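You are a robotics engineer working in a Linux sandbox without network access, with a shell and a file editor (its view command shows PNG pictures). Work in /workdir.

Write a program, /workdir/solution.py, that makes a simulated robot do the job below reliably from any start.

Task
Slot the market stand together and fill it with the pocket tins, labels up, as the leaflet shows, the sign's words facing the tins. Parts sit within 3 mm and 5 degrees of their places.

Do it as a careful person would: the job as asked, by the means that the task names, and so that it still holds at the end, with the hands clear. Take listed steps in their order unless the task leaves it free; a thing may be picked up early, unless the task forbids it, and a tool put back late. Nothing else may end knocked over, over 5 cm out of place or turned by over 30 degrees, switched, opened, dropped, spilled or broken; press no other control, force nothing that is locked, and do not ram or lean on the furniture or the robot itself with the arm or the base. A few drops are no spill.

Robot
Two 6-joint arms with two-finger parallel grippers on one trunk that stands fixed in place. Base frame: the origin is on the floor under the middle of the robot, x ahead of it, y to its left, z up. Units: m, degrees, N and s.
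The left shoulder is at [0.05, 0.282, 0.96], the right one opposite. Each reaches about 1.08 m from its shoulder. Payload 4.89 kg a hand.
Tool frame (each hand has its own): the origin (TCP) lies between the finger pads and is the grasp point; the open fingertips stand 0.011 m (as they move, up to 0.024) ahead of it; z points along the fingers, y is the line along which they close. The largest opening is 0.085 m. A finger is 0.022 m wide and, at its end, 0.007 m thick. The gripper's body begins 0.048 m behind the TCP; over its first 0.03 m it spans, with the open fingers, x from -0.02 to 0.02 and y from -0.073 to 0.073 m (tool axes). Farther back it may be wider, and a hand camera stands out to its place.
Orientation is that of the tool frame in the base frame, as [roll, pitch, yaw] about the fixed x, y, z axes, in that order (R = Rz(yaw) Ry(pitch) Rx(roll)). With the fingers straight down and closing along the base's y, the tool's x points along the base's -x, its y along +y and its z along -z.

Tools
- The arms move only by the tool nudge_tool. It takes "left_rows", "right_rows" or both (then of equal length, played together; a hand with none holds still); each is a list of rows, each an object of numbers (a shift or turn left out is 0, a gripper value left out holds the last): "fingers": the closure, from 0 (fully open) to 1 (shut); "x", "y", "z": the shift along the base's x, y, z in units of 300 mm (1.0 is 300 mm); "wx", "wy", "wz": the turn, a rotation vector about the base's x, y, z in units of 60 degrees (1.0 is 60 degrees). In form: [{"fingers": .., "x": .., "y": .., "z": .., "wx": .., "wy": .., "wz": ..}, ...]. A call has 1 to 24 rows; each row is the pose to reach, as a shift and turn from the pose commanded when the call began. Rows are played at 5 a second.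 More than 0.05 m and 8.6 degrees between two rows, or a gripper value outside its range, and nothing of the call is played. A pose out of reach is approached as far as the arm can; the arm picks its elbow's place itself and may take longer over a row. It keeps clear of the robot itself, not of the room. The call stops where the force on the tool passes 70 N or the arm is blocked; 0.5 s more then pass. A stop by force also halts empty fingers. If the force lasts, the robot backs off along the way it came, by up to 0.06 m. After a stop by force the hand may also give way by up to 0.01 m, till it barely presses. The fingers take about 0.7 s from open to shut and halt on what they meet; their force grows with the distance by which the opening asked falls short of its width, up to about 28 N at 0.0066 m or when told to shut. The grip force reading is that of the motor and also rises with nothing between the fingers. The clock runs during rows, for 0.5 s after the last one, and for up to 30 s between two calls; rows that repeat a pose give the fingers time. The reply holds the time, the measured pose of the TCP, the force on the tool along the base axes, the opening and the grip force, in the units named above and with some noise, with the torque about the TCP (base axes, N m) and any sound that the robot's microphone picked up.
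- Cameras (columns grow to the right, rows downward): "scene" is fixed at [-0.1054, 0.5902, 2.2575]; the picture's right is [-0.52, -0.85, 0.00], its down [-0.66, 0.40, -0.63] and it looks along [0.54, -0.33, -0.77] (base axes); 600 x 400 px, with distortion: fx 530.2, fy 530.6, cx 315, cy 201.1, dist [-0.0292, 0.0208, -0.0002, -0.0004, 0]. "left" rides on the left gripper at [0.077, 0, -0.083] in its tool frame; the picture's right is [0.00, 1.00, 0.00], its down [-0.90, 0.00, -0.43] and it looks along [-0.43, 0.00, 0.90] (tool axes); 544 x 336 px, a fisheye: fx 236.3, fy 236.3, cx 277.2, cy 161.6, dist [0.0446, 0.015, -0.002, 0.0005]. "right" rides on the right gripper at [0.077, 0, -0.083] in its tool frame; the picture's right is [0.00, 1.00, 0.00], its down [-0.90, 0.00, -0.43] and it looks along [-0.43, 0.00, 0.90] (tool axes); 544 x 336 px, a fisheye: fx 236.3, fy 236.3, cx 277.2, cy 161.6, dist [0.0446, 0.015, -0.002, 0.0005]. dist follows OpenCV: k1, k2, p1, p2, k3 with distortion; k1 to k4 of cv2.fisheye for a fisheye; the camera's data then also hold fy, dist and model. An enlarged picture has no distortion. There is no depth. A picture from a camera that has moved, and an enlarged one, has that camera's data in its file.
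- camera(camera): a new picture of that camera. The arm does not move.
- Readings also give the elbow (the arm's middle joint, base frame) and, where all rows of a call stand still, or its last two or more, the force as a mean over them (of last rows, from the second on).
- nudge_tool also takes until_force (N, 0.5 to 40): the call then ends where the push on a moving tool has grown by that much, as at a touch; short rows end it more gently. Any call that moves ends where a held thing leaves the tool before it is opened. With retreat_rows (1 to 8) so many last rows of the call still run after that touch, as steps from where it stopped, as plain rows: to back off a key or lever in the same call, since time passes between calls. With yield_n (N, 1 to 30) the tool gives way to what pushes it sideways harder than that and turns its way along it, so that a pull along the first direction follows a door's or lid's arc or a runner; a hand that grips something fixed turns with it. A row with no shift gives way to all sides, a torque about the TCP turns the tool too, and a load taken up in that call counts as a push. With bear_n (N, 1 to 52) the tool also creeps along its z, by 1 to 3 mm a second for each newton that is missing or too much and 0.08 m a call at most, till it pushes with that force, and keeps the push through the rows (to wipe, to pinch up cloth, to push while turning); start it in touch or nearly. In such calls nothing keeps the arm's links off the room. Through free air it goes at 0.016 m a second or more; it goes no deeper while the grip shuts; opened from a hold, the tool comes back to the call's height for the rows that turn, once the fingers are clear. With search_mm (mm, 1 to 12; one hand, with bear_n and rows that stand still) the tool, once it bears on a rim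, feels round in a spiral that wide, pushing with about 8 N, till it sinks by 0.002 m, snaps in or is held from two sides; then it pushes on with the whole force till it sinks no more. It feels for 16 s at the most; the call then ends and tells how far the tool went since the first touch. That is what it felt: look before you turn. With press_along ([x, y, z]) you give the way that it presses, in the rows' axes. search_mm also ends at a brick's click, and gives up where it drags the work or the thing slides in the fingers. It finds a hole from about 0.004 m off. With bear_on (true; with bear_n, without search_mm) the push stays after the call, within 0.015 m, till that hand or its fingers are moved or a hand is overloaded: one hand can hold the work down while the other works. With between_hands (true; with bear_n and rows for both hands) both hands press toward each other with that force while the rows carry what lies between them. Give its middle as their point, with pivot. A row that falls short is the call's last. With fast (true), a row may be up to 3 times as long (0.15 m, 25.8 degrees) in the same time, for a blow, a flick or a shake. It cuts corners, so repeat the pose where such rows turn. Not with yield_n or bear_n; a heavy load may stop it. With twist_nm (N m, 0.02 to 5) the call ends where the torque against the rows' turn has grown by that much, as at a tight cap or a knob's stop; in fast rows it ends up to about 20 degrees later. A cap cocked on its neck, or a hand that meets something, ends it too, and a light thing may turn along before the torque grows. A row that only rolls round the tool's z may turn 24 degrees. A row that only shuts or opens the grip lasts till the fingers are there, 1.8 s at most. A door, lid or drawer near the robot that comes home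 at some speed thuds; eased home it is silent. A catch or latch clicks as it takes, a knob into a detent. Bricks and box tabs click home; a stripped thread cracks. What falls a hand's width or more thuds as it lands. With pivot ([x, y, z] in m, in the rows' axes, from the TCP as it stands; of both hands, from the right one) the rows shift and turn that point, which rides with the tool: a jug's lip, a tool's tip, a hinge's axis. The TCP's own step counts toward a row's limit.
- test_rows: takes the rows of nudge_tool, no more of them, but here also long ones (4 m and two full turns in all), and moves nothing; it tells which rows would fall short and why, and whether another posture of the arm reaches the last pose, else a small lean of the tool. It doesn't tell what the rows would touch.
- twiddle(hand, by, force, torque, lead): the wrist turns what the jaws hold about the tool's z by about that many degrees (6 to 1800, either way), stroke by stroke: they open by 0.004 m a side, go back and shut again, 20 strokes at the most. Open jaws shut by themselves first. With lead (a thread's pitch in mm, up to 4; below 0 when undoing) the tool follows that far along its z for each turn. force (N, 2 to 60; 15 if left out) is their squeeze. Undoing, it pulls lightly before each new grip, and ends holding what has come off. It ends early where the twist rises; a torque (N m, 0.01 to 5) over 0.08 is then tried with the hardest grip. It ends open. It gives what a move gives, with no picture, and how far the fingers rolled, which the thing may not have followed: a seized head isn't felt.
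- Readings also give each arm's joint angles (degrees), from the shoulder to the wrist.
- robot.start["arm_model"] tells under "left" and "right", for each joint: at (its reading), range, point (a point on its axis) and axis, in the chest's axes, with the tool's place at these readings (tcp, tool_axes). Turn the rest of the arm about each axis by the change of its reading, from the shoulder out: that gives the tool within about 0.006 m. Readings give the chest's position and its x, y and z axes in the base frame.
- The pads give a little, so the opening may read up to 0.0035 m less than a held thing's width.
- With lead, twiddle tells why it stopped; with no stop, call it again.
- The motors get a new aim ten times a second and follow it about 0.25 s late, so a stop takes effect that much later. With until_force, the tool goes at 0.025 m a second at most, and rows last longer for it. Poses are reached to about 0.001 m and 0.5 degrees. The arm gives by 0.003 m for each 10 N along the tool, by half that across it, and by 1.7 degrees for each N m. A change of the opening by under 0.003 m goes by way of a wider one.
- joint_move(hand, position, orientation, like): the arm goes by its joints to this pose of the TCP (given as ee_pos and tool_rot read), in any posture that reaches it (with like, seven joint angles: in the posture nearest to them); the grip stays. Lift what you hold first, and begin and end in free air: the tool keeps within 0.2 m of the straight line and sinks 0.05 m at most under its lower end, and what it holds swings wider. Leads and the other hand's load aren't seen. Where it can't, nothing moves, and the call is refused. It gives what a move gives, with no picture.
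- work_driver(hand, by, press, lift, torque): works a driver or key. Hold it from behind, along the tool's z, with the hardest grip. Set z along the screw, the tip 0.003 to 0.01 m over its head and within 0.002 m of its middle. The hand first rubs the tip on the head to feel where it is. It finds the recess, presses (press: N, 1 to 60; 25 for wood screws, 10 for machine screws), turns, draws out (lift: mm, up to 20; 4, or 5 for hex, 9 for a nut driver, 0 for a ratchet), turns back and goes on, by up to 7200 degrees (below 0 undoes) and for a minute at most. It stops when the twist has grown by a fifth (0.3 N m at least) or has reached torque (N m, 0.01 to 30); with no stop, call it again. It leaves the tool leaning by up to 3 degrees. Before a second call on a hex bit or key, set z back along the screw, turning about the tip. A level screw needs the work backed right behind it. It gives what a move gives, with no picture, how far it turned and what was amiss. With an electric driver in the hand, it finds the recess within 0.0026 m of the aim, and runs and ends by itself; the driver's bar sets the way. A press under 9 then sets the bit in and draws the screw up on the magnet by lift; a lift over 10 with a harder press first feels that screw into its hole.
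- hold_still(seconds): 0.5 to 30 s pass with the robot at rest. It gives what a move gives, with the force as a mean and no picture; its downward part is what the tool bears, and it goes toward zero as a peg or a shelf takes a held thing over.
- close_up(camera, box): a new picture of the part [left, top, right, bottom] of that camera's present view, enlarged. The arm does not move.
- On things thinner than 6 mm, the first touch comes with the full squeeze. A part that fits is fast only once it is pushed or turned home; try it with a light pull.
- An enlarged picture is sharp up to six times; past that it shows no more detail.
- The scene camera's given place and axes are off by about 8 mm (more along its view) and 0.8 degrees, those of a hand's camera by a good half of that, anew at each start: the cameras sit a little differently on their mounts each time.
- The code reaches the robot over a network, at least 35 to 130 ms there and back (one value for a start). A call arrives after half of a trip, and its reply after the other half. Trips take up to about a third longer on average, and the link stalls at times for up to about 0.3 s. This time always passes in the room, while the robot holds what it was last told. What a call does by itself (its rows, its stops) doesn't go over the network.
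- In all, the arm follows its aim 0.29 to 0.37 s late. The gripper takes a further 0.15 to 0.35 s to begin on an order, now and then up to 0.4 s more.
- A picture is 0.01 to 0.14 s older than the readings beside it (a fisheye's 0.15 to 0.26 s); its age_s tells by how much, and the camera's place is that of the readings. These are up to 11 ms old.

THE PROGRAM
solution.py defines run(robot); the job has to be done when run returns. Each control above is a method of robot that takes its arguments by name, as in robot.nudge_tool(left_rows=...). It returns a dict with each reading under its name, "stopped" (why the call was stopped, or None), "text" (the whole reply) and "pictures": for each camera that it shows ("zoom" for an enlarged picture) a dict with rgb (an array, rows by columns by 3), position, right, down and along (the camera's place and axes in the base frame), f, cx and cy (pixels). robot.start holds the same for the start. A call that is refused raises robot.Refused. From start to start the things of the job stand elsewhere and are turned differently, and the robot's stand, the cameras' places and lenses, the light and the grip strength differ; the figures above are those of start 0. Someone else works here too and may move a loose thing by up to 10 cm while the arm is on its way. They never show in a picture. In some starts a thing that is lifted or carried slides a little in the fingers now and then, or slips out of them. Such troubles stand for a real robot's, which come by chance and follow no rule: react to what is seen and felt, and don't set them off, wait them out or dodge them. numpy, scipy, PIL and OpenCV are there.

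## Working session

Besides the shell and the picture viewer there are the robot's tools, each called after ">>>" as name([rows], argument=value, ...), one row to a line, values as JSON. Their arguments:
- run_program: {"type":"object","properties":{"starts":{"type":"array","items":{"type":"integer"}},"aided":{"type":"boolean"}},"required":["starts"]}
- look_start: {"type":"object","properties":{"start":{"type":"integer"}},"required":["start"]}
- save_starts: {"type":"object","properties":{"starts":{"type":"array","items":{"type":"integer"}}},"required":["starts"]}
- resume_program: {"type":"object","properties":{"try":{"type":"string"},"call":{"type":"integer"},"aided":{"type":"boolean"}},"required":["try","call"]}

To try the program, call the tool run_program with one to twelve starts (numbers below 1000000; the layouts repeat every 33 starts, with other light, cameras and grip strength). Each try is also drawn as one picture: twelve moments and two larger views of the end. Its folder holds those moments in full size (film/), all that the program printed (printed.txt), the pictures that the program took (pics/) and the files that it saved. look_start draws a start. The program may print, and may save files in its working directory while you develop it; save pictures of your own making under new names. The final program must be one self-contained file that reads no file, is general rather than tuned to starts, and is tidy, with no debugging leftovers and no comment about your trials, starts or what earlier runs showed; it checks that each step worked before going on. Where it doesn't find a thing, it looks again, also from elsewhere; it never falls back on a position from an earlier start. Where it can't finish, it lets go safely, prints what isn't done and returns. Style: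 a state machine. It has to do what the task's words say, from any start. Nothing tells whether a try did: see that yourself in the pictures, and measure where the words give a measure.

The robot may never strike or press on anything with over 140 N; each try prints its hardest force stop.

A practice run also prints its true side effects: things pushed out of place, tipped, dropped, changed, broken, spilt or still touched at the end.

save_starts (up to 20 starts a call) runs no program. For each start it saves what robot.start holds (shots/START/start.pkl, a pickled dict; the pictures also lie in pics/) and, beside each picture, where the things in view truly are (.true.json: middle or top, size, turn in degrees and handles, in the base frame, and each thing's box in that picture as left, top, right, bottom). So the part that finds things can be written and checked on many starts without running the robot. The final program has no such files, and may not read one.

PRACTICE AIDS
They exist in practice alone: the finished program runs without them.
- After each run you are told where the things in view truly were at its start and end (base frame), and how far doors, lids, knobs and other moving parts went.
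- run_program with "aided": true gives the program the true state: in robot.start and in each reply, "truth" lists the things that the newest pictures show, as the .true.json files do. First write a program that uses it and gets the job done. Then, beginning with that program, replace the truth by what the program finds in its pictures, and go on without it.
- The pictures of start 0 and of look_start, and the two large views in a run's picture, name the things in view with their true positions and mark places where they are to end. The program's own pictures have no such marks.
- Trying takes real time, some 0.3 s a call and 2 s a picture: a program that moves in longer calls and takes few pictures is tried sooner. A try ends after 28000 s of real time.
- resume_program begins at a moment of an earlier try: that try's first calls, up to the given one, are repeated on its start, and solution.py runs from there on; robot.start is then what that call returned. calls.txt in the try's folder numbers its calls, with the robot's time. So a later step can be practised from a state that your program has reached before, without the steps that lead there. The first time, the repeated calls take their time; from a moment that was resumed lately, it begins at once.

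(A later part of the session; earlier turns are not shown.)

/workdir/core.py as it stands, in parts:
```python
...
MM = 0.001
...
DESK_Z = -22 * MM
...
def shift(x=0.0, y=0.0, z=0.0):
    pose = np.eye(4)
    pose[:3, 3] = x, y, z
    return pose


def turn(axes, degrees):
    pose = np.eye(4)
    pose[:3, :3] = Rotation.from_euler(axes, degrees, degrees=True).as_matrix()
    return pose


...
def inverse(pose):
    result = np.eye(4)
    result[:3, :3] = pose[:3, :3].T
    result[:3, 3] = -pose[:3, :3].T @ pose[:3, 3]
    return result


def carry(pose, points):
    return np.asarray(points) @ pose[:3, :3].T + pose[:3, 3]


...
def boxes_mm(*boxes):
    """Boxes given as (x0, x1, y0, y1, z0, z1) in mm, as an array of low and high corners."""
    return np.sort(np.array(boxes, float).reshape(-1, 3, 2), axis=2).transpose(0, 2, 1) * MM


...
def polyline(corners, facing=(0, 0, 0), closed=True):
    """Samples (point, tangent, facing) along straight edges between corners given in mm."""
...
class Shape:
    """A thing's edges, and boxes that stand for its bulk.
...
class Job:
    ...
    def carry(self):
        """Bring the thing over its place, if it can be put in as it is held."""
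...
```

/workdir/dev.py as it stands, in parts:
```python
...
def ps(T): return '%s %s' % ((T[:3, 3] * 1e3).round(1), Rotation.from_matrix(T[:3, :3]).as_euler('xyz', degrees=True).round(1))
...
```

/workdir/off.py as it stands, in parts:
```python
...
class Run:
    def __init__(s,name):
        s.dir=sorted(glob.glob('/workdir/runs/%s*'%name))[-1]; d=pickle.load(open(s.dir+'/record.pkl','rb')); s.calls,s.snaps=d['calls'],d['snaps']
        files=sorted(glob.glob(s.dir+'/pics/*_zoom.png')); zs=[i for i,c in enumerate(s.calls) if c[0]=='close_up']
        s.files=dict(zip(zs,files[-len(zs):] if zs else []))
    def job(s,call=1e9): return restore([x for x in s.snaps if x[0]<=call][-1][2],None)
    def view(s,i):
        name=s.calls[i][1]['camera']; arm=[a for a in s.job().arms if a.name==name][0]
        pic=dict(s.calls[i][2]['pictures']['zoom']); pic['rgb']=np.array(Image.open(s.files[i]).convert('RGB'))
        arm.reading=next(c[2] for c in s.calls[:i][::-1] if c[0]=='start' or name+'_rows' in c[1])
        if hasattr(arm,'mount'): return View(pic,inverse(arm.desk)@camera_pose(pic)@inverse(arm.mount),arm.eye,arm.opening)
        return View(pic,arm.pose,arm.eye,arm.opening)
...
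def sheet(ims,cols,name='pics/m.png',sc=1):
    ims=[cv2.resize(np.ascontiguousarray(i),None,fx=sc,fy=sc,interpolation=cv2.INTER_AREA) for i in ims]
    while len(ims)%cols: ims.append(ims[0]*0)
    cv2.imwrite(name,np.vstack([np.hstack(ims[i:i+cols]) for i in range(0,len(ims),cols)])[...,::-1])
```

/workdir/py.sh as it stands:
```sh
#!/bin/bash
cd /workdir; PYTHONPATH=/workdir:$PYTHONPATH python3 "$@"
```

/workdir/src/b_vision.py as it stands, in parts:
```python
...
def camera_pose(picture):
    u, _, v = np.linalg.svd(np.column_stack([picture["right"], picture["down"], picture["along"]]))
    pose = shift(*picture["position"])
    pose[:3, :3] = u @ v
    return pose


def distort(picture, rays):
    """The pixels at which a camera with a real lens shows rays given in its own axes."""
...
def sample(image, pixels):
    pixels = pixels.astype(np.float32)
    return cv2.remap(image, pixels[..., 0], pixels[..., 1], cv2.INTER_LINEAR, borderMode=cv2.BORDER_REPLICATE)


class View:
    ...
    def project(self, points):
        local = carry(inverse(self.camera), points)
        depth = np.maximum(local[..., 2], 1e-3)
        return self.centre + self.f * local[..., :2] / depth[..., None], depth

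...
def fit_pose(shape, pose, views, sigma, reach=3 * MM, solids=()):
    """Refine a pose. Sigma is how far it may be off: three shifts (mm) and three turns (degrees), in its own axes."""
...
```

View /workdir/pics/m.png

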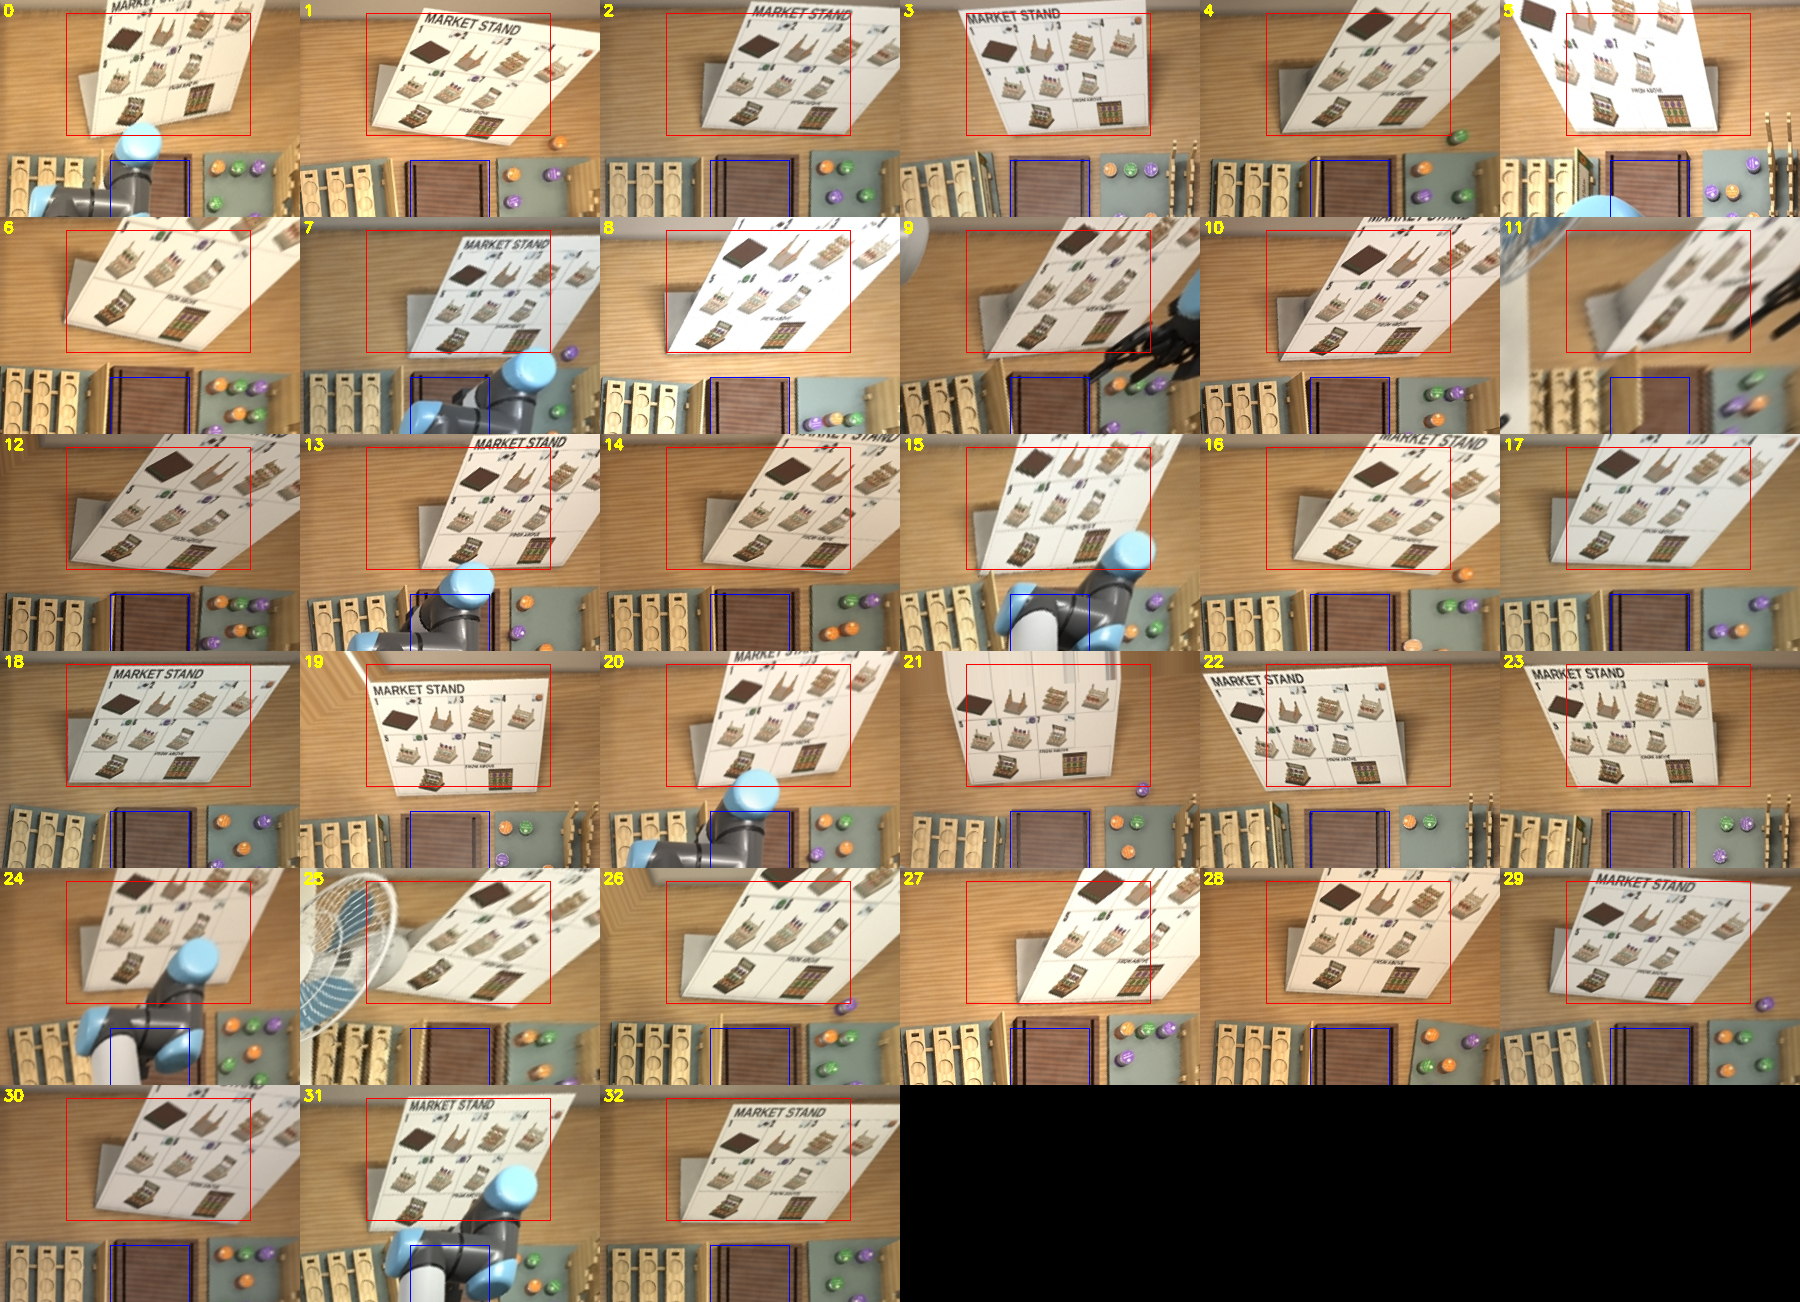

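```bash
cd /workdir && cat > _t.py <<'EOF'
from off import *
r=Run('035_start364')
idx=[i for i,c in enumerate(r.calls) if c[0]=='close_up' and (i<36 or 174<i<203)]
ims=[]
for i in idx:
    v=r.view(i); im=v.rgb[::-1,::-1].copy(); cv2.putText(im,str(i),(5,40),0,1.4,(255,0,0),3); ims.append(im)
sheet(ims,7,sc=0.47)
EOF
./py.sh _t.py
```

```text
(no output)
```

View /workdir/pics/m.png

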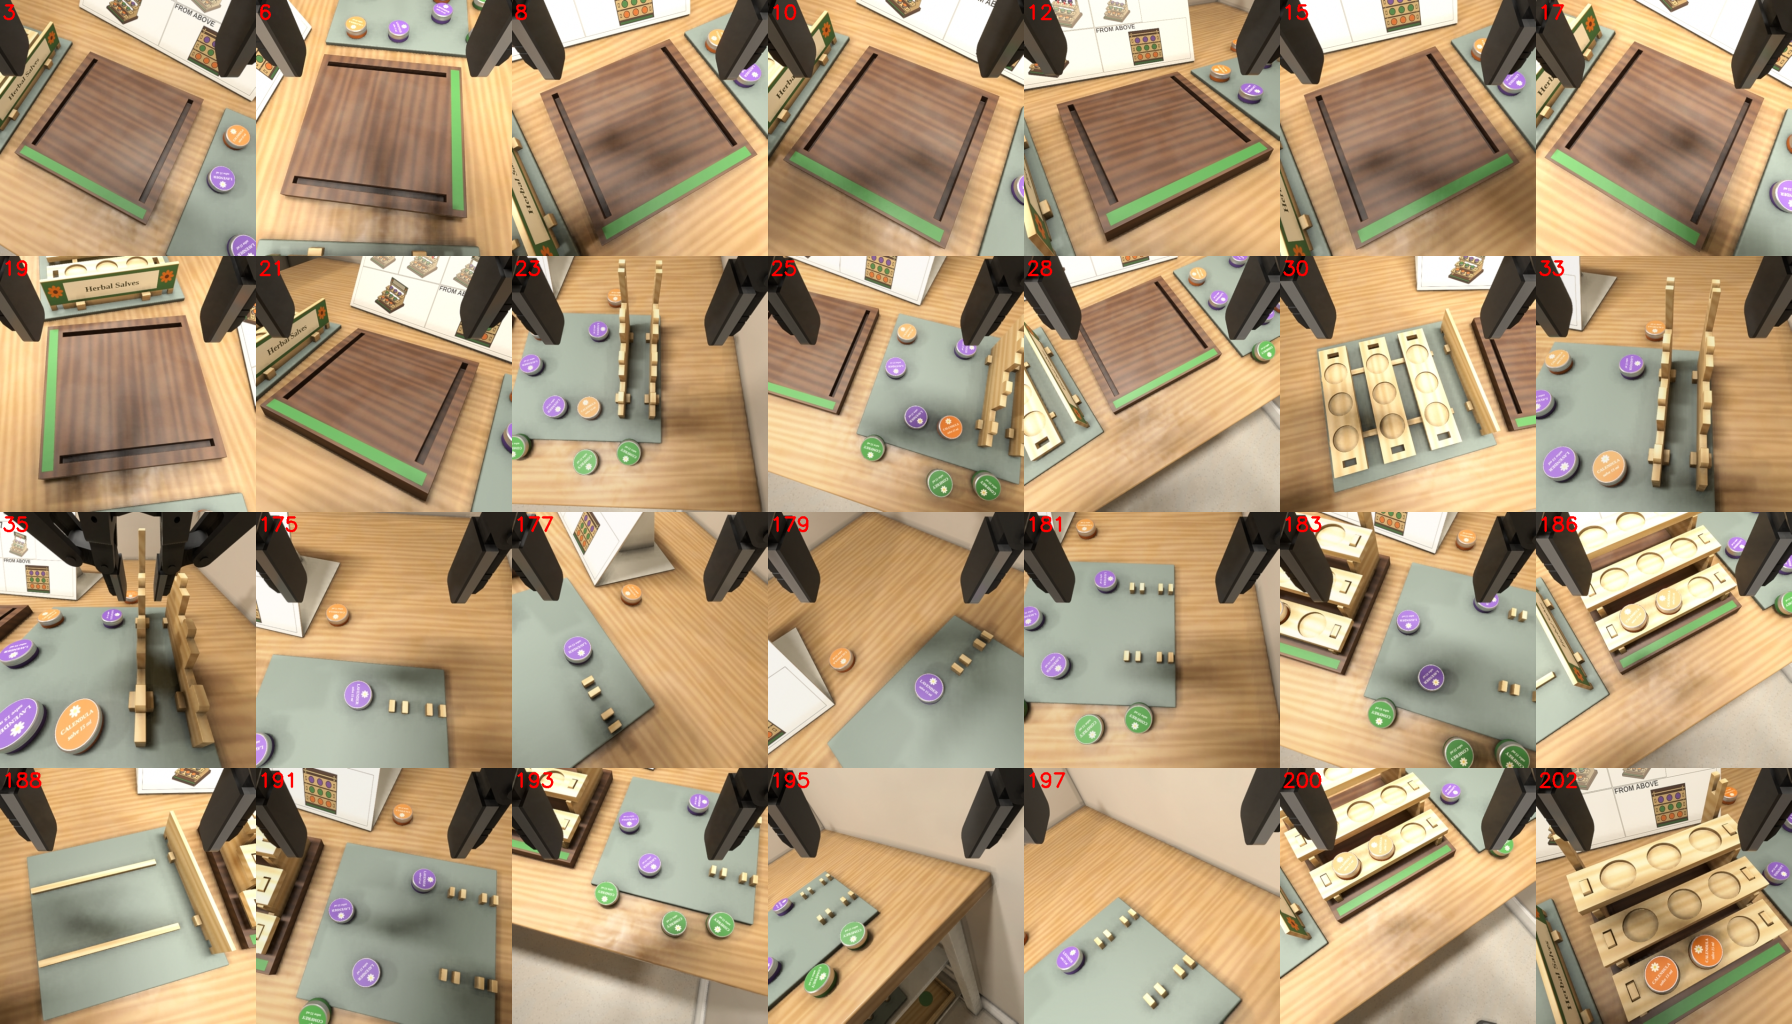

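```bash
cd /workdir && cat > _t.py <<'EOF'
from off import *
r=Run('035_start364')
ims=[]
xs,ys=np.arange(0.45,0.1,-0.001),np.arange(0.32,-0.32,-0.001)
for i in (12,21,175,177,179,191):
    v=r.view(i)
    pl=np.stack([*np.meshgrid(xs,ys,indexing='ij'),np.full((len(xs),len(ys)),DESK_Z)],-1)
    px=v.project(pl)[0]; im=cv2.remap(v.rgb,px[...,0].astype('f4'),px[...,1].astype('f4'),cv2.INTER_LINEAR).copy()
    for y in np.arange(-0.3,0.31,0.1): cv2.line(im,(int(round((0.32-y)*1e3)),0),(int(round((0.32-y)*1e3)),350),(255,0,0),1)
    for x in (0.2,0.3,0.4): cv2.line(im,(0,int(round((0.45-x)*1e3))),(640,int(round((0.45-x)*1e3))),(255,0,0),1)
    ims.append(im); print(i,ps(v.camera))
sheet(ims,2)
EOF
./py.sh _t.py
```

```text
12 [-221.8  121.8  224.1] [132.5  -0.1  62.1]
21 [-218.4 -124.1  225.9] [132.3   0.1 118.7]
175 [  21.3 -349.8  280.3] [152.7   0.3  95.5]
177 [  34.1 -438.   270. ] [150.5  10.9 144.5]
179 [  20.2 -261.8  269.4] [150.7 -10.5  46. ]
191 [ -73.  -271.9  297.1] [159.8   0.2 102.2]
```

View /workdir/pics/m.png

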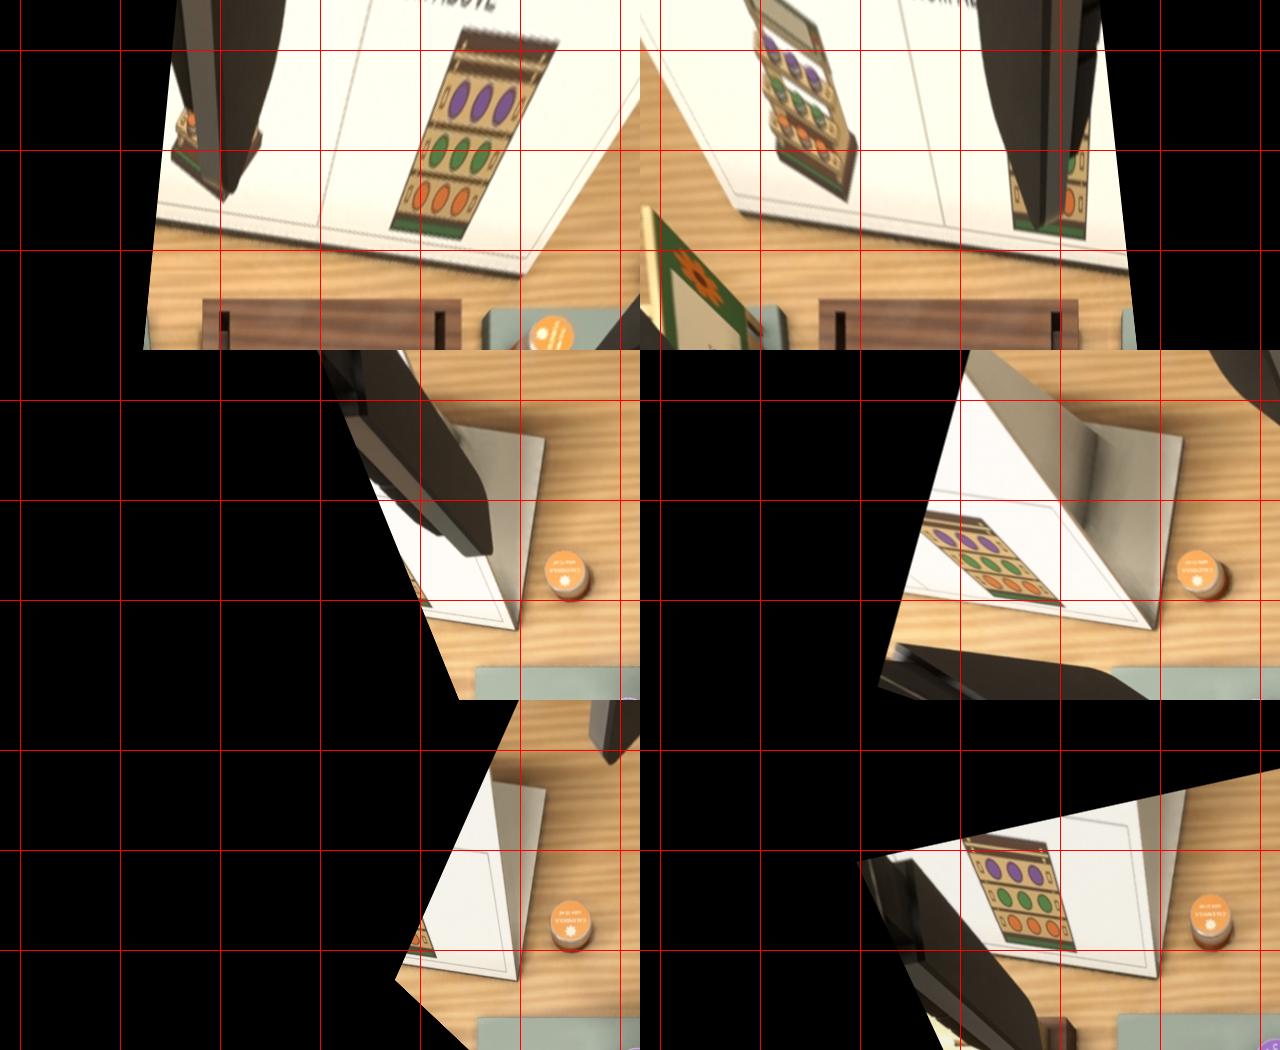

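```bash
cd /workdir && cat > _t.py <<'EOF'
from off import *
r=Run('035_start364')
views=[r.view(i) for i in (12,21,177,179,191,8,10)]
def shape(lean,W=420,H=297,z0=3):
    x,z=H*np.sin(np.radians(lean)),z0+H*np.cos(np.radians(lean))
    return Shape('leaflet',polyline([(0,-W/2,z0),(0,W/2,z0),(x,W/2,z),(x,-W/2,z)]),boxes_mm((0,1,0,1,-99,-98)))
g=shift(0.2005,0.009,DESK_Z)@turn('z',-8.3)
for lean in range(20,44,2):
    f=fit_pose(shape(lean),g,views,(5,5,0.3,0.01,0.01,1),4*MM)
    print(lean,ps(f.pose),f.count,np.round(f.shares,2)*100)
EOF
./py.sh _t.py
```

```text
20 [200.6   8.1 -21.8] [-0.   0.  -8.6] 130 [ 61.  78.  58.  14.  68. 100. 100.]
22 [200.6   8.2 -21.7] [-0.   0.  -8.6] 131 [ 66.  73.  58.  14.  73. 100. 100.]
24 [200.7   8.8 -21.7] [-0.   0.  -8.6] 134 [ 68.  70.  59.  24.  77.  95. 100.]
26 [200.8   9.4 -21.8] [-0.   0.  -8.6] 142 [ 74.  76.  59.  33.  86.  90. 100.]
28 [200.7  10.  -21.6] [-0.  -0.  -8.7] 156 [ 72.  78.  72.  71. 100.  90. 100.]
30 [201.   11.  -21.7] [ 0.  -0.  -8.5] 140 [ 44.  82.  56.  62. 100.  90. 100.]
32 [201.1  11.6 -21.7] [-0.  -0.  -8.5] 137 [ 53.  71.  59.  52.  95.  90. 100.]
34 [201.2  12.3 -21.7] [-0.  -0.  -8.6] 129 [ 61.  71.  52.  29.  81.  90. 100.]
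36 [201.3  13.2 -21.7] [-0.  -0.  -8.6] 129 [ 61.  74.  52.  19.  76.  95. 100.]
38 [201.4  13.6 -21.7] [-0.  -0.  -8.6] 127 [ 56.  74.  52.  19.  71.  95. 100.]
40 [201.3  13.1 -21.7] [-0.  -0.  -8.6] 122 [ 59.  68.  50.   9.  71.  90. 100.]
42 [201.2  12.4 -21.7] [-0.  -0.  -8.6] 120 [ 56.  67.  47.  14.  67.  90. 100.]
```

```bash
cd /workdir && cat > _t.py <<'EOF'
from off import *
r=Run('035_start364')
P=shift(0.2007,0.010,DESK_Z+0.003)@turn('z',-8.7)@turn('y',28)
zs,ys=np.arange(0.36,-0.02,-0.0008),np.arange(0.24,-0.24,-0.0008)
Z,Y=np.meshgrid(zs,ys,indexing='ij'); pl=carry(P,np.stack([0*Z,Y,Z],-1))
ims=[]
def marks(im):
    for y in (-0.21,0.21): cv2.line(im,(int(round((0.24-y)/.0008)),0),(int(round((0.24-y)/.0008)),40),(255,0,0),1); cv2.line(im,(int(round((0.24-y)/.0008)),455),(int(round((0.24-y)/.0008)),480),(255,0,0),1)
    for z in (0,0.297): cv2.line(im,(0,int(round((0.36-z)/.0008))),(30,int(round((0.36-z)/.0008))),(255,0,0),1)
    return im
for i in (12,21,191):
    v=r.view(i); px=v.project(pl)[0]; ims.append(marks(cv2.remap(v.rgb,px[...,0].astype('f4'),px[...,1].astype('f4'),cv2.INTER_LINEAR).copy()))
pic=r.calls[0][2]['pictures']['scene']; rgb=np.array(Image.open(sorted(glob.glob(r.dir+'/pics/*scene.png'))[0]).convert('RGB'))
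px=distort(pic,carry(inverse(camera_pose(pic))@r.job().arms[0].desk,pl)); ims.append(marks(sample(rgb,px).copy()))
sheet(ims,2)
EOF
./py.sh _t.py
```

```text
(no output)
```

View /workdir/pics/m.png

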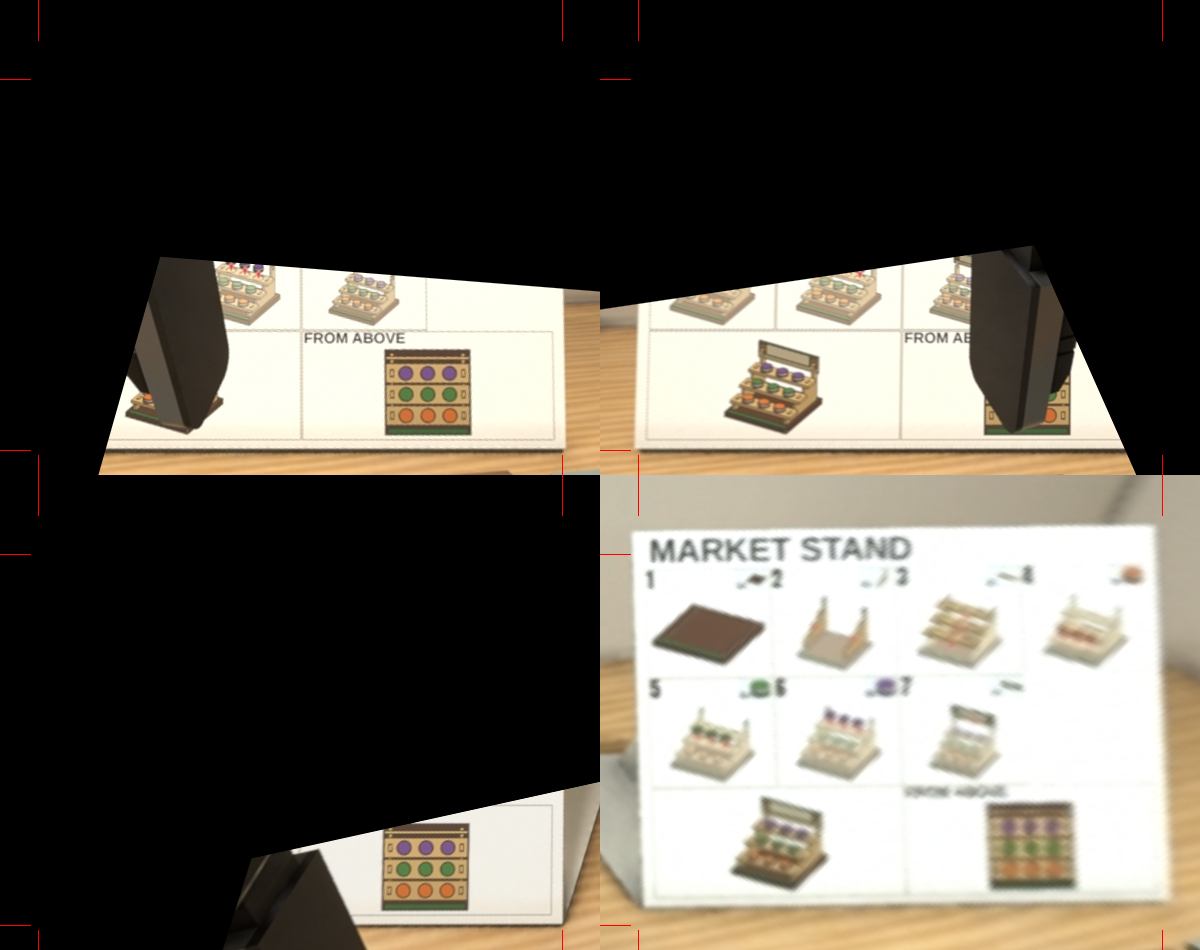

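```bash
cd /workdir && ls && wc -l src/*.py && cat mk.sh && cat src/a_geometry.py
```

```text
__pycache__
_a.txt
_b.txt
_e.py
_p1.txt
_p2.txt
_t.py
_v.py
bev.py
cal0.pkl
core.py
dev.py
dv.py
ed.py
exp1.py
exp10.py
exp2.py
exp3.py
exp4.py
exp5.py
exp6.py
exp7.py
exp8.py
exp9.py
fitp.py
hook.py
keep_021.py
kin.py
lab.pkl
lg.sh
lib0.py
mk.sh
mont.py
off.py
pics
py.sh
resume.py
rs.py
runs
sg.py
shots
sl.sh
sm.py
solution.py
src
src_031
src_033
src_ctx_bak
st.py
start0
t1.py
t2.py
t_dry.py
t_fall.py
t_fit.py
t_hand.py
t_lab.py
t_lean.py
t_meet.py
t_plan.py
t_reg.py
t_spot.py
t_tins.py
t_why.py
tab.py
tab2.py
verbose.py
vis0.py
   314 src/a_geometry.py
   261 src/b_vision.py
   287 src/c_arm.py
   352 src/d_world.py
   253 src/e_plan.py
   688 src/f_job.py
  2155 total
#!/bin/bash
# mk.sh [dev file ...] : build solution.py from src, with development hooks appended; mk.sh final : without them
cd /workdir; cat src/[a-z]_*.py > core.py; cat core.py hook.py > dev.py
if [ "$1" == final ]; then grep -v '#dev$' core.py > solution.py; else cat dev.py "$@" > solution.py; fi
python3 -m py_compile solution.py
"""Slot the market stand together and fill it with the pocket tins.

The job follows the leaflet: two sides, three shelves, the calendula, comfrey
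and lavender tins from the lowest shelf up, and last the sign.

Things are found by fitting their edges to enlarged pictures of the hand
cameras. Poses are 4 x 4 matrices in the desk frame: its origin is the middle
of the plinth's top, x points to the back of the stand, y to the left, z up.
"""
import contextlib
import enum
import functools
import itertools

import cv2
import numpy as np
from scipy.ndimage import median_filter
from scipy.optimize import least_squares
from scipy.spatial.transform import Rotation

MM = 0.001
UP = np.array([0.0, 0.0, 1.0])
FULL_OPENING = 0.085
SPARE_REACH = 4 * MM

# The kit's dimensions.
DESK_Z = -22 * MM
MAT_Z = -13 * MM
GROOVE_X, GROOVE_Y, GROOVE_DEPTH = 7 * MM, 98 * MM, 14 * MM
TABS = [(-71 * MM, 34 * MM), (-13 * MM, 64 * MM), (45 * MM, 94 * MM)]  # along a side, tread height
TAB_HEIGHT = 13 * MM
FORK_X, FORK_TOP, SIGN_SEAT, NOTCH = 87 * MM, 152 * MM, 120 * MM, 12 * MM
POCKETS = (-60 * MM, 0.0, 60 * MM)
POCKET_FLOOR = 5.5 * MM
ROW_COLOURS = ("calendula", "comfrey", "lavender")


# ---------------------------------------------------------------- poses

def unit(vectors):
    return vectors / (np.linalg.norm(vectors, axis=-1, keepdims=True) + 1e-12)


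def shift(x=0.0, y=0.0, z=0.0):
    pose = np.eye(4)
    pose[:3, 3] = x, y, z
    return pose


def turn(axes, degrees):
    pose = np.eye(4)
    pose[:3, :3] = Rotation.from_euler(axes, degrees, degrees=True).as_matrix()
    return pose


def twist(vector):
    """The pose of a shift (first three numbers) and a rotation vector (last three)."""
    pose = shift(*vector[:3])
    pose[:3, :3] = cv2.Rodrigues(np.array(vector[3:], float))[0]
    return pose


def inverse(pose):
    result = np.eye(4)
    result[:3, :3] = pose[:3, :3].T
    result[:3, 3] = -pose[:3, :3].T @ pose[:3, 3]
    return result


def carry(pose, points):
    return np.asarray(points) @ pose[:3, :3].T + pose[:3, 3]


def placed(pose, position):
    """The same orientation at another position."""
    result = pose.copy()
    result[:3, 3] = position
    return result


def rotation_between(start, end):
    return Rotation.from_matrix(end[:3, :3] @ start[:3, :3].T).as_rotvec()


def gap_between(a, b):
    """Distance and angle (degrees) between two poses."""
    return np.linalg.norm(a[:3, 3] - b[:3, 3]), np.degrees(np.linalg.norm(rotation_between(a, b)))


def heading_of(pose):
    """The turn about the vertical, read from the y axis."""
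    return np.degrees(np.arctan2(-pose[0, 1], pose[1, 1]))


def tilt_of(pose):
    return np.degrees(np.arccos(np.clip(pose[2, 2], -1, 1)))


def wrap(degrees):
    return (degrees + 180) % 360 - 180


def hand_pose(heading, tilt):
    """Fingers down, leaning by tilt toward the heading; the camera trails behind."""
    return turn("yz", [180 - tilt, heading])


# ---------------------------------------------------------------- models of the things

def boxes_mm(*boxes):
    """Boxes given as (x0, x1, y0, y1, z0, z1) in mm, as an array of low and high corners."""
    return np.sort(np.array(boxes, float).reshape(-1, 3, 2), axis=2).transpose(0, 2, 1) * MM


def cubes(middles, half):
    return np.stack([middles - half, middles + half], 1)


def corners_of(boxes, margin=0.0):
    """The corners of one box round them all."""
    return np.array(list(itertools.product(*zip(boxes[:, 0].min(0) - margin, boxes[:, 1].max(0) + margin))))


def skin(boxes, spacing):
    """Points that cover the faces of the boxes."""
    points = []
    for low, high in boxes:
        axes = [np.linspace(a, b, int(np.ceil((b - a) / spacing)) + 1) for a, b in zip(low, high)]
        grid = np.stack(np.meshgrid(*axes), -1).reshape(-1, 3)
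        points.append(grid[((grid == low) | (grid == high)).any(1)])
    return np.vstack(points)


def polyline(corners, facing=(0, 0, 0), closed=True):
    """Samples (point, tangent, facing) along straight edges between corners given in mm."""
    corners = np.array(corners, float) * MM
    samples = []
    for a, b in list(zip(corners, np.roll(corners, -1, 0)))[:None if closed else -1]:
        length = np.linalg.norm(b - a)
        if length > 5 * MM:
            count = int(np.clip(length / (3 * MM), 3, 30))
            for part in np.linspace(2 * MM / length, 1 - 2 * MM / length, count):
                samples.append([a + part * (b - a), (b - a) / length, facing])
    return samples


def rectangle(x0, x1, y0, y1, z, facing=(0, 0, 1)):
    return polyline([(x0, y0, z), (x1, y0, z), (x1, y1, z), (x0, y1, z)], facing)


def circle(x, z, radius, count, rise=1.0, outward=0.0):
    samples = []
    for angle in np.arange(count) * 2 * np.pi / count:
        out = np.array([np.cos(angle), np.sin(angle), 0])
        samples.append([(radius * out + (x, 0, z)) * MM, np.cross(UP, out), rise * UP + outward * out])
    return samples


def board(outline, thickness):
    """The edges of an upright board with this outline (x, z)."""
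    half = thickness / 2
    samples = [s for y in (-half, half) for s in polyline([(x, y, z) for x, z in outline])]
    return samples + [s for x, z in outline for s in polyline([(x, -half, z), (x, half, z)], closed=False)]


class Shape:
    """A thing's edges, and boxes that stand for its bulk.

    Spans tell, for each axis along which fingers can close on it, where they then touch it (mm).
    Faint edges are only of use where the thing is not seen from above.
    """

    def __init__(self, name, samples, boxes, faint=(), round_=False, **spans):
        self.name, self.boxes, self.round = name, boxes, round_
        self.spans = {"xyz".index(axis): np.array(span) * MM for axis, span in spans.items()}
        self.points, self.tangents, self.facings = np.array([*samples, *faint], float).transpose(1, 0, 2)
        self.faint = np.arange(len(self.points)) >= len(samples)
        self.rising = round_ & (self.facings[:, 2] == 1)  # a label's edge, which is whiter outside
        self.skin = skin(boxes, 8 * MM)
        self.middle = (self.skin.min(0) + self.skin.max(0)) / 2

    def visible(self, pose, eye):
        """Which of its edge samples the thing turns toward an eye."""
        eye = carry(inverse(pose), eye)
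        sight = unit(eye - self.points)
        facing = (np.sum(self.facings * sight, 1) > 0.12) | ~self.facings.any(1)
        covered = self.faint & (sight[:, 2] > 0.4) if self.round else hidden(eye, self.points, [Solid(self.boxes)])
        return facing & ~covered & (np.abs(np.sum(self.tangents * sight, 1)) < 0.97)

    def closing_axis(self, grip):
        return max(self.spans, key=lambda axis: abs(grip[axis, 1]))

    def width(self, grip):
        """How wide the thing is between the pads; a grip is the tool's pose in the thing's frame."""
        return np.ptp(self.spans[self.closing_axis(grip)])

    def resting(self, pose, height):
        """This orientation, with the thing's middle over the origin and its lowest point at a height."""
        points = self.skin @ pose[:3, :3].T
        return placed(pose, [*-(pose[:3, :3] @ self.middle)[:2], height - points[:, 2].min()])


def plinth_shape():
    samples = rectangle(-118, 118, -118, 118, 0) + rectangle(-114, -100, -110, 110, 0)
    samples += rectangle(-92.7, 106.7, 93.05, 102.95, 0) + rectangle(-92.7, 106.7, -102.95, -93.05, 0)
    return Shape("plinth", samples, boxes_mm((-118, 118, -118, 118, -22, 0)))


def side_shape():
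    outline, boxes = [(-99, 1)], []
    for (x, z), front in zip(np.array(TABS) / MM, (-99, -41, 17)):
        outline += [(front, z), (x - 10, z), (x - 10, z + 10), (x - 8, z + 13), (x + 8, z + 13),
                    (x + 10, z + 10), (x + 10, z), (front + 58, z)]
        boxes += [(front, 99, -4.5, 4.5, 0, z), (x - 9, x + 9, -4.5, 4.5, 0, z + 13)]
    outline += [(75, 152), (82, 152), (83.3, 148), (83.3, 132), (90.7, 132), (90.7, 148), (92, 152),
                (99, 152), (99, 1)]
    boxes += [(75, 99, -4.5, 4.5, 0, 132), (75, 82.5, -4.5, 4.5, 130, 152), (91.5, 99, -4.5, 4.5, 130, 152)]
    return Shape("side", board(outline, 9), boxes_mm(*boxes), y=(-4.5, 4.5), z=(0, 77))


def shelf_shape():
    samples = rectangle(-114, 114, -26, 26, 11, (0, 0, 0)) + rectangle(-114, 114, -26, 26, 0, (0, 0, 0))
    for x, (z, facing) in itertools.product((-98, 98), ((11, UP), (0, -UP))):
        samples += rectangle(x - 5.2, x + 5.2, -10.6, 10.6, z, facing)
    for x in POCKETS:
        samples += circle(x / MM, 11, 21.2, 28)
    return Shape("shelf", samples, boxes_mm((-114, 114, -26, 26, 0, 11)), y=(-26, 26))


def sign_shape():
    outline = [(-114, 1), (-114, 62), (114, 62), (114, 1), (103.3, 1), (103.3, 13), (92.7, 13), (92.7, 1),
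               (-92.7, 1), (-92.7, 13), (-103.3, 13), (-103.3, 1)]
    face = (0, -1, 0)
    samples = board(outline, 6) + polyline([(-80.5, -3, 19), (80.5, -3, 19), (80.5, -3, 55), (-80.5, -3, 55)], face)
    boxes = boxes_mm((-114, 114, -3, 3, 13, 62), (-92.7, 92.7, -3, 3, 0, 14),
                     (-114, -103.3, -3, 3, 0, 14), (103.3, 114, -3, 3, 0, 14))
    return Shape("sign", samples, boxes, y=(-3, 3), z=(0, 62))


def tin_shape():
    samples = circle(0, 19, 18.3, 48) + circle(0, 1.0, 19.3, 24, -0.15, 1.0)
    faint = circle(0, 0, 18.6, 48, -1.0) + circle(0, 8.8, 19.6, 36, 0.0, 1.0) + circle(0, 18.3, 19.7, 36, 0.0, 1.0)
    boxes = boxes_mm((-20, 20, -9, 9, 0, 19), (-9, 9, -20, 20, 0, 19), (-16, 16, -16, 16, 0, 19))
    return Shape("tin", samples, boxes, faint, round_=True, x=(-20, 20), y=(-20, 20), z=(0, 19))


PLINTH, SIDE, SHELF, SIGN, TIN = plinth_shape(), side_shape(), shelf_shape(), sign_shape(), tin_shape()


def fingertip(opening):
    """How far the fingertips stand ahead of the TCP."""
    return np.sqrt(0.0572 ** 2 - (opening / 2 - 0.006) ** 2) - 0.0331


def gripper_boxes(opening):
    tip, gap = fingertip(opening) / MM, opening / 2 / MM
    boxes = [(-20, 20, -40, 40, -90, -48), (-39, 39, -39, 39, -200, -88)]
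    for s in (-1, 1):
        boxes += [(-11, 11, s * gap, s * (gap + 7), tip - 36, tip),
                  (-8, 8, s * (gap + 7), s * (gap + 12), tip - 36, tip - 8),
                  (-18, 18, s * gap, s * (gap + 16), -60, tip - 33),
                  (-14, 14, s * gap, s * (gap + 31), -60, tip - 41),
                  (-20, 20, s * 30, s * max(62, gap + 31), -90, -46)]
    return boxes_mm(*boxes)


CAMERA_BOXES = boxes_mm((64, 102, -15, 15, -113, -76), (38, 70, -7, 7, -127, -98), (-58, -28, -22, 22, -120, -76))


def hand_boxes(opening):
    return np.vstack([gripper_boxes(opening), CAMERA_BOXES])


def grown(boxes, margin):
    return boxes + np.array([[-margin], [margin]])


class Solid:
    """Boxes at a pose."""

    def __init__(self, boxes, pose=np.eye(4)):
        self.boxes, self.back = boxes, inverse(pose)
        corners = carry(pose, corners_of(boxes))
        self.low, self.high = corners.min(0), corners.max(0)


def hidden(eye, points, solids):
    """Which points the solids hide from the eye."""
    result = np.zeros(len(points), bool)
    for solid in solids:
        origin = carry(solid.back, eye)
        rays = (carry(solid.back, points) - origin)[:, None] + 1e-12
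        a, b = (solid.boxes[:, 0] + 0.3 * MM - origin) / rays, (solid.boxes[:, 1] - 0.3 * MM - origin) / rays
        enter, leave = np.minimum(a, b).max(2), np.maximum(a, b).min(2)
        result |= ((enter < leave) & (enter < 1) & (leave > 0)).any(1)
    return result


def clearance(points, solids, enough=0.03):
    """The least distance from the points to the solids; negative inside them."""
    x, y, z = np.ascontiguousarray(points.T)
    least, low, high = enough, np.array([x.min(), y.min(), z.min()]), np.array([x.max(), y.max(), z.max()])
    for solid in solids:
        (x0, y0, z0), (x1, y1, z1) = solid.low - max(least, 0), solid.high + max(least, 0)
        if low[2] < z1 and low[1] < y1 and high[1] > y0 and low[0] < x1 and high[0] > x0:
            near = points[(z < z1) & (z > z0) & (y < y1) & (y > y0) & (x < x1) & (x > x0)]
            if len(near):
                near = carry(solid.back, near)[:, None]
                beyond = np.maximum(solid.boxes[:, 0] - near, near - solid.boxes[:, 1])
                distance = np.linalg.norm(np.maximum(beyond, 0), axis=2) + np.minimum(beyond.max(2), 0)
                least = min(least, distance.min())
    return least
```

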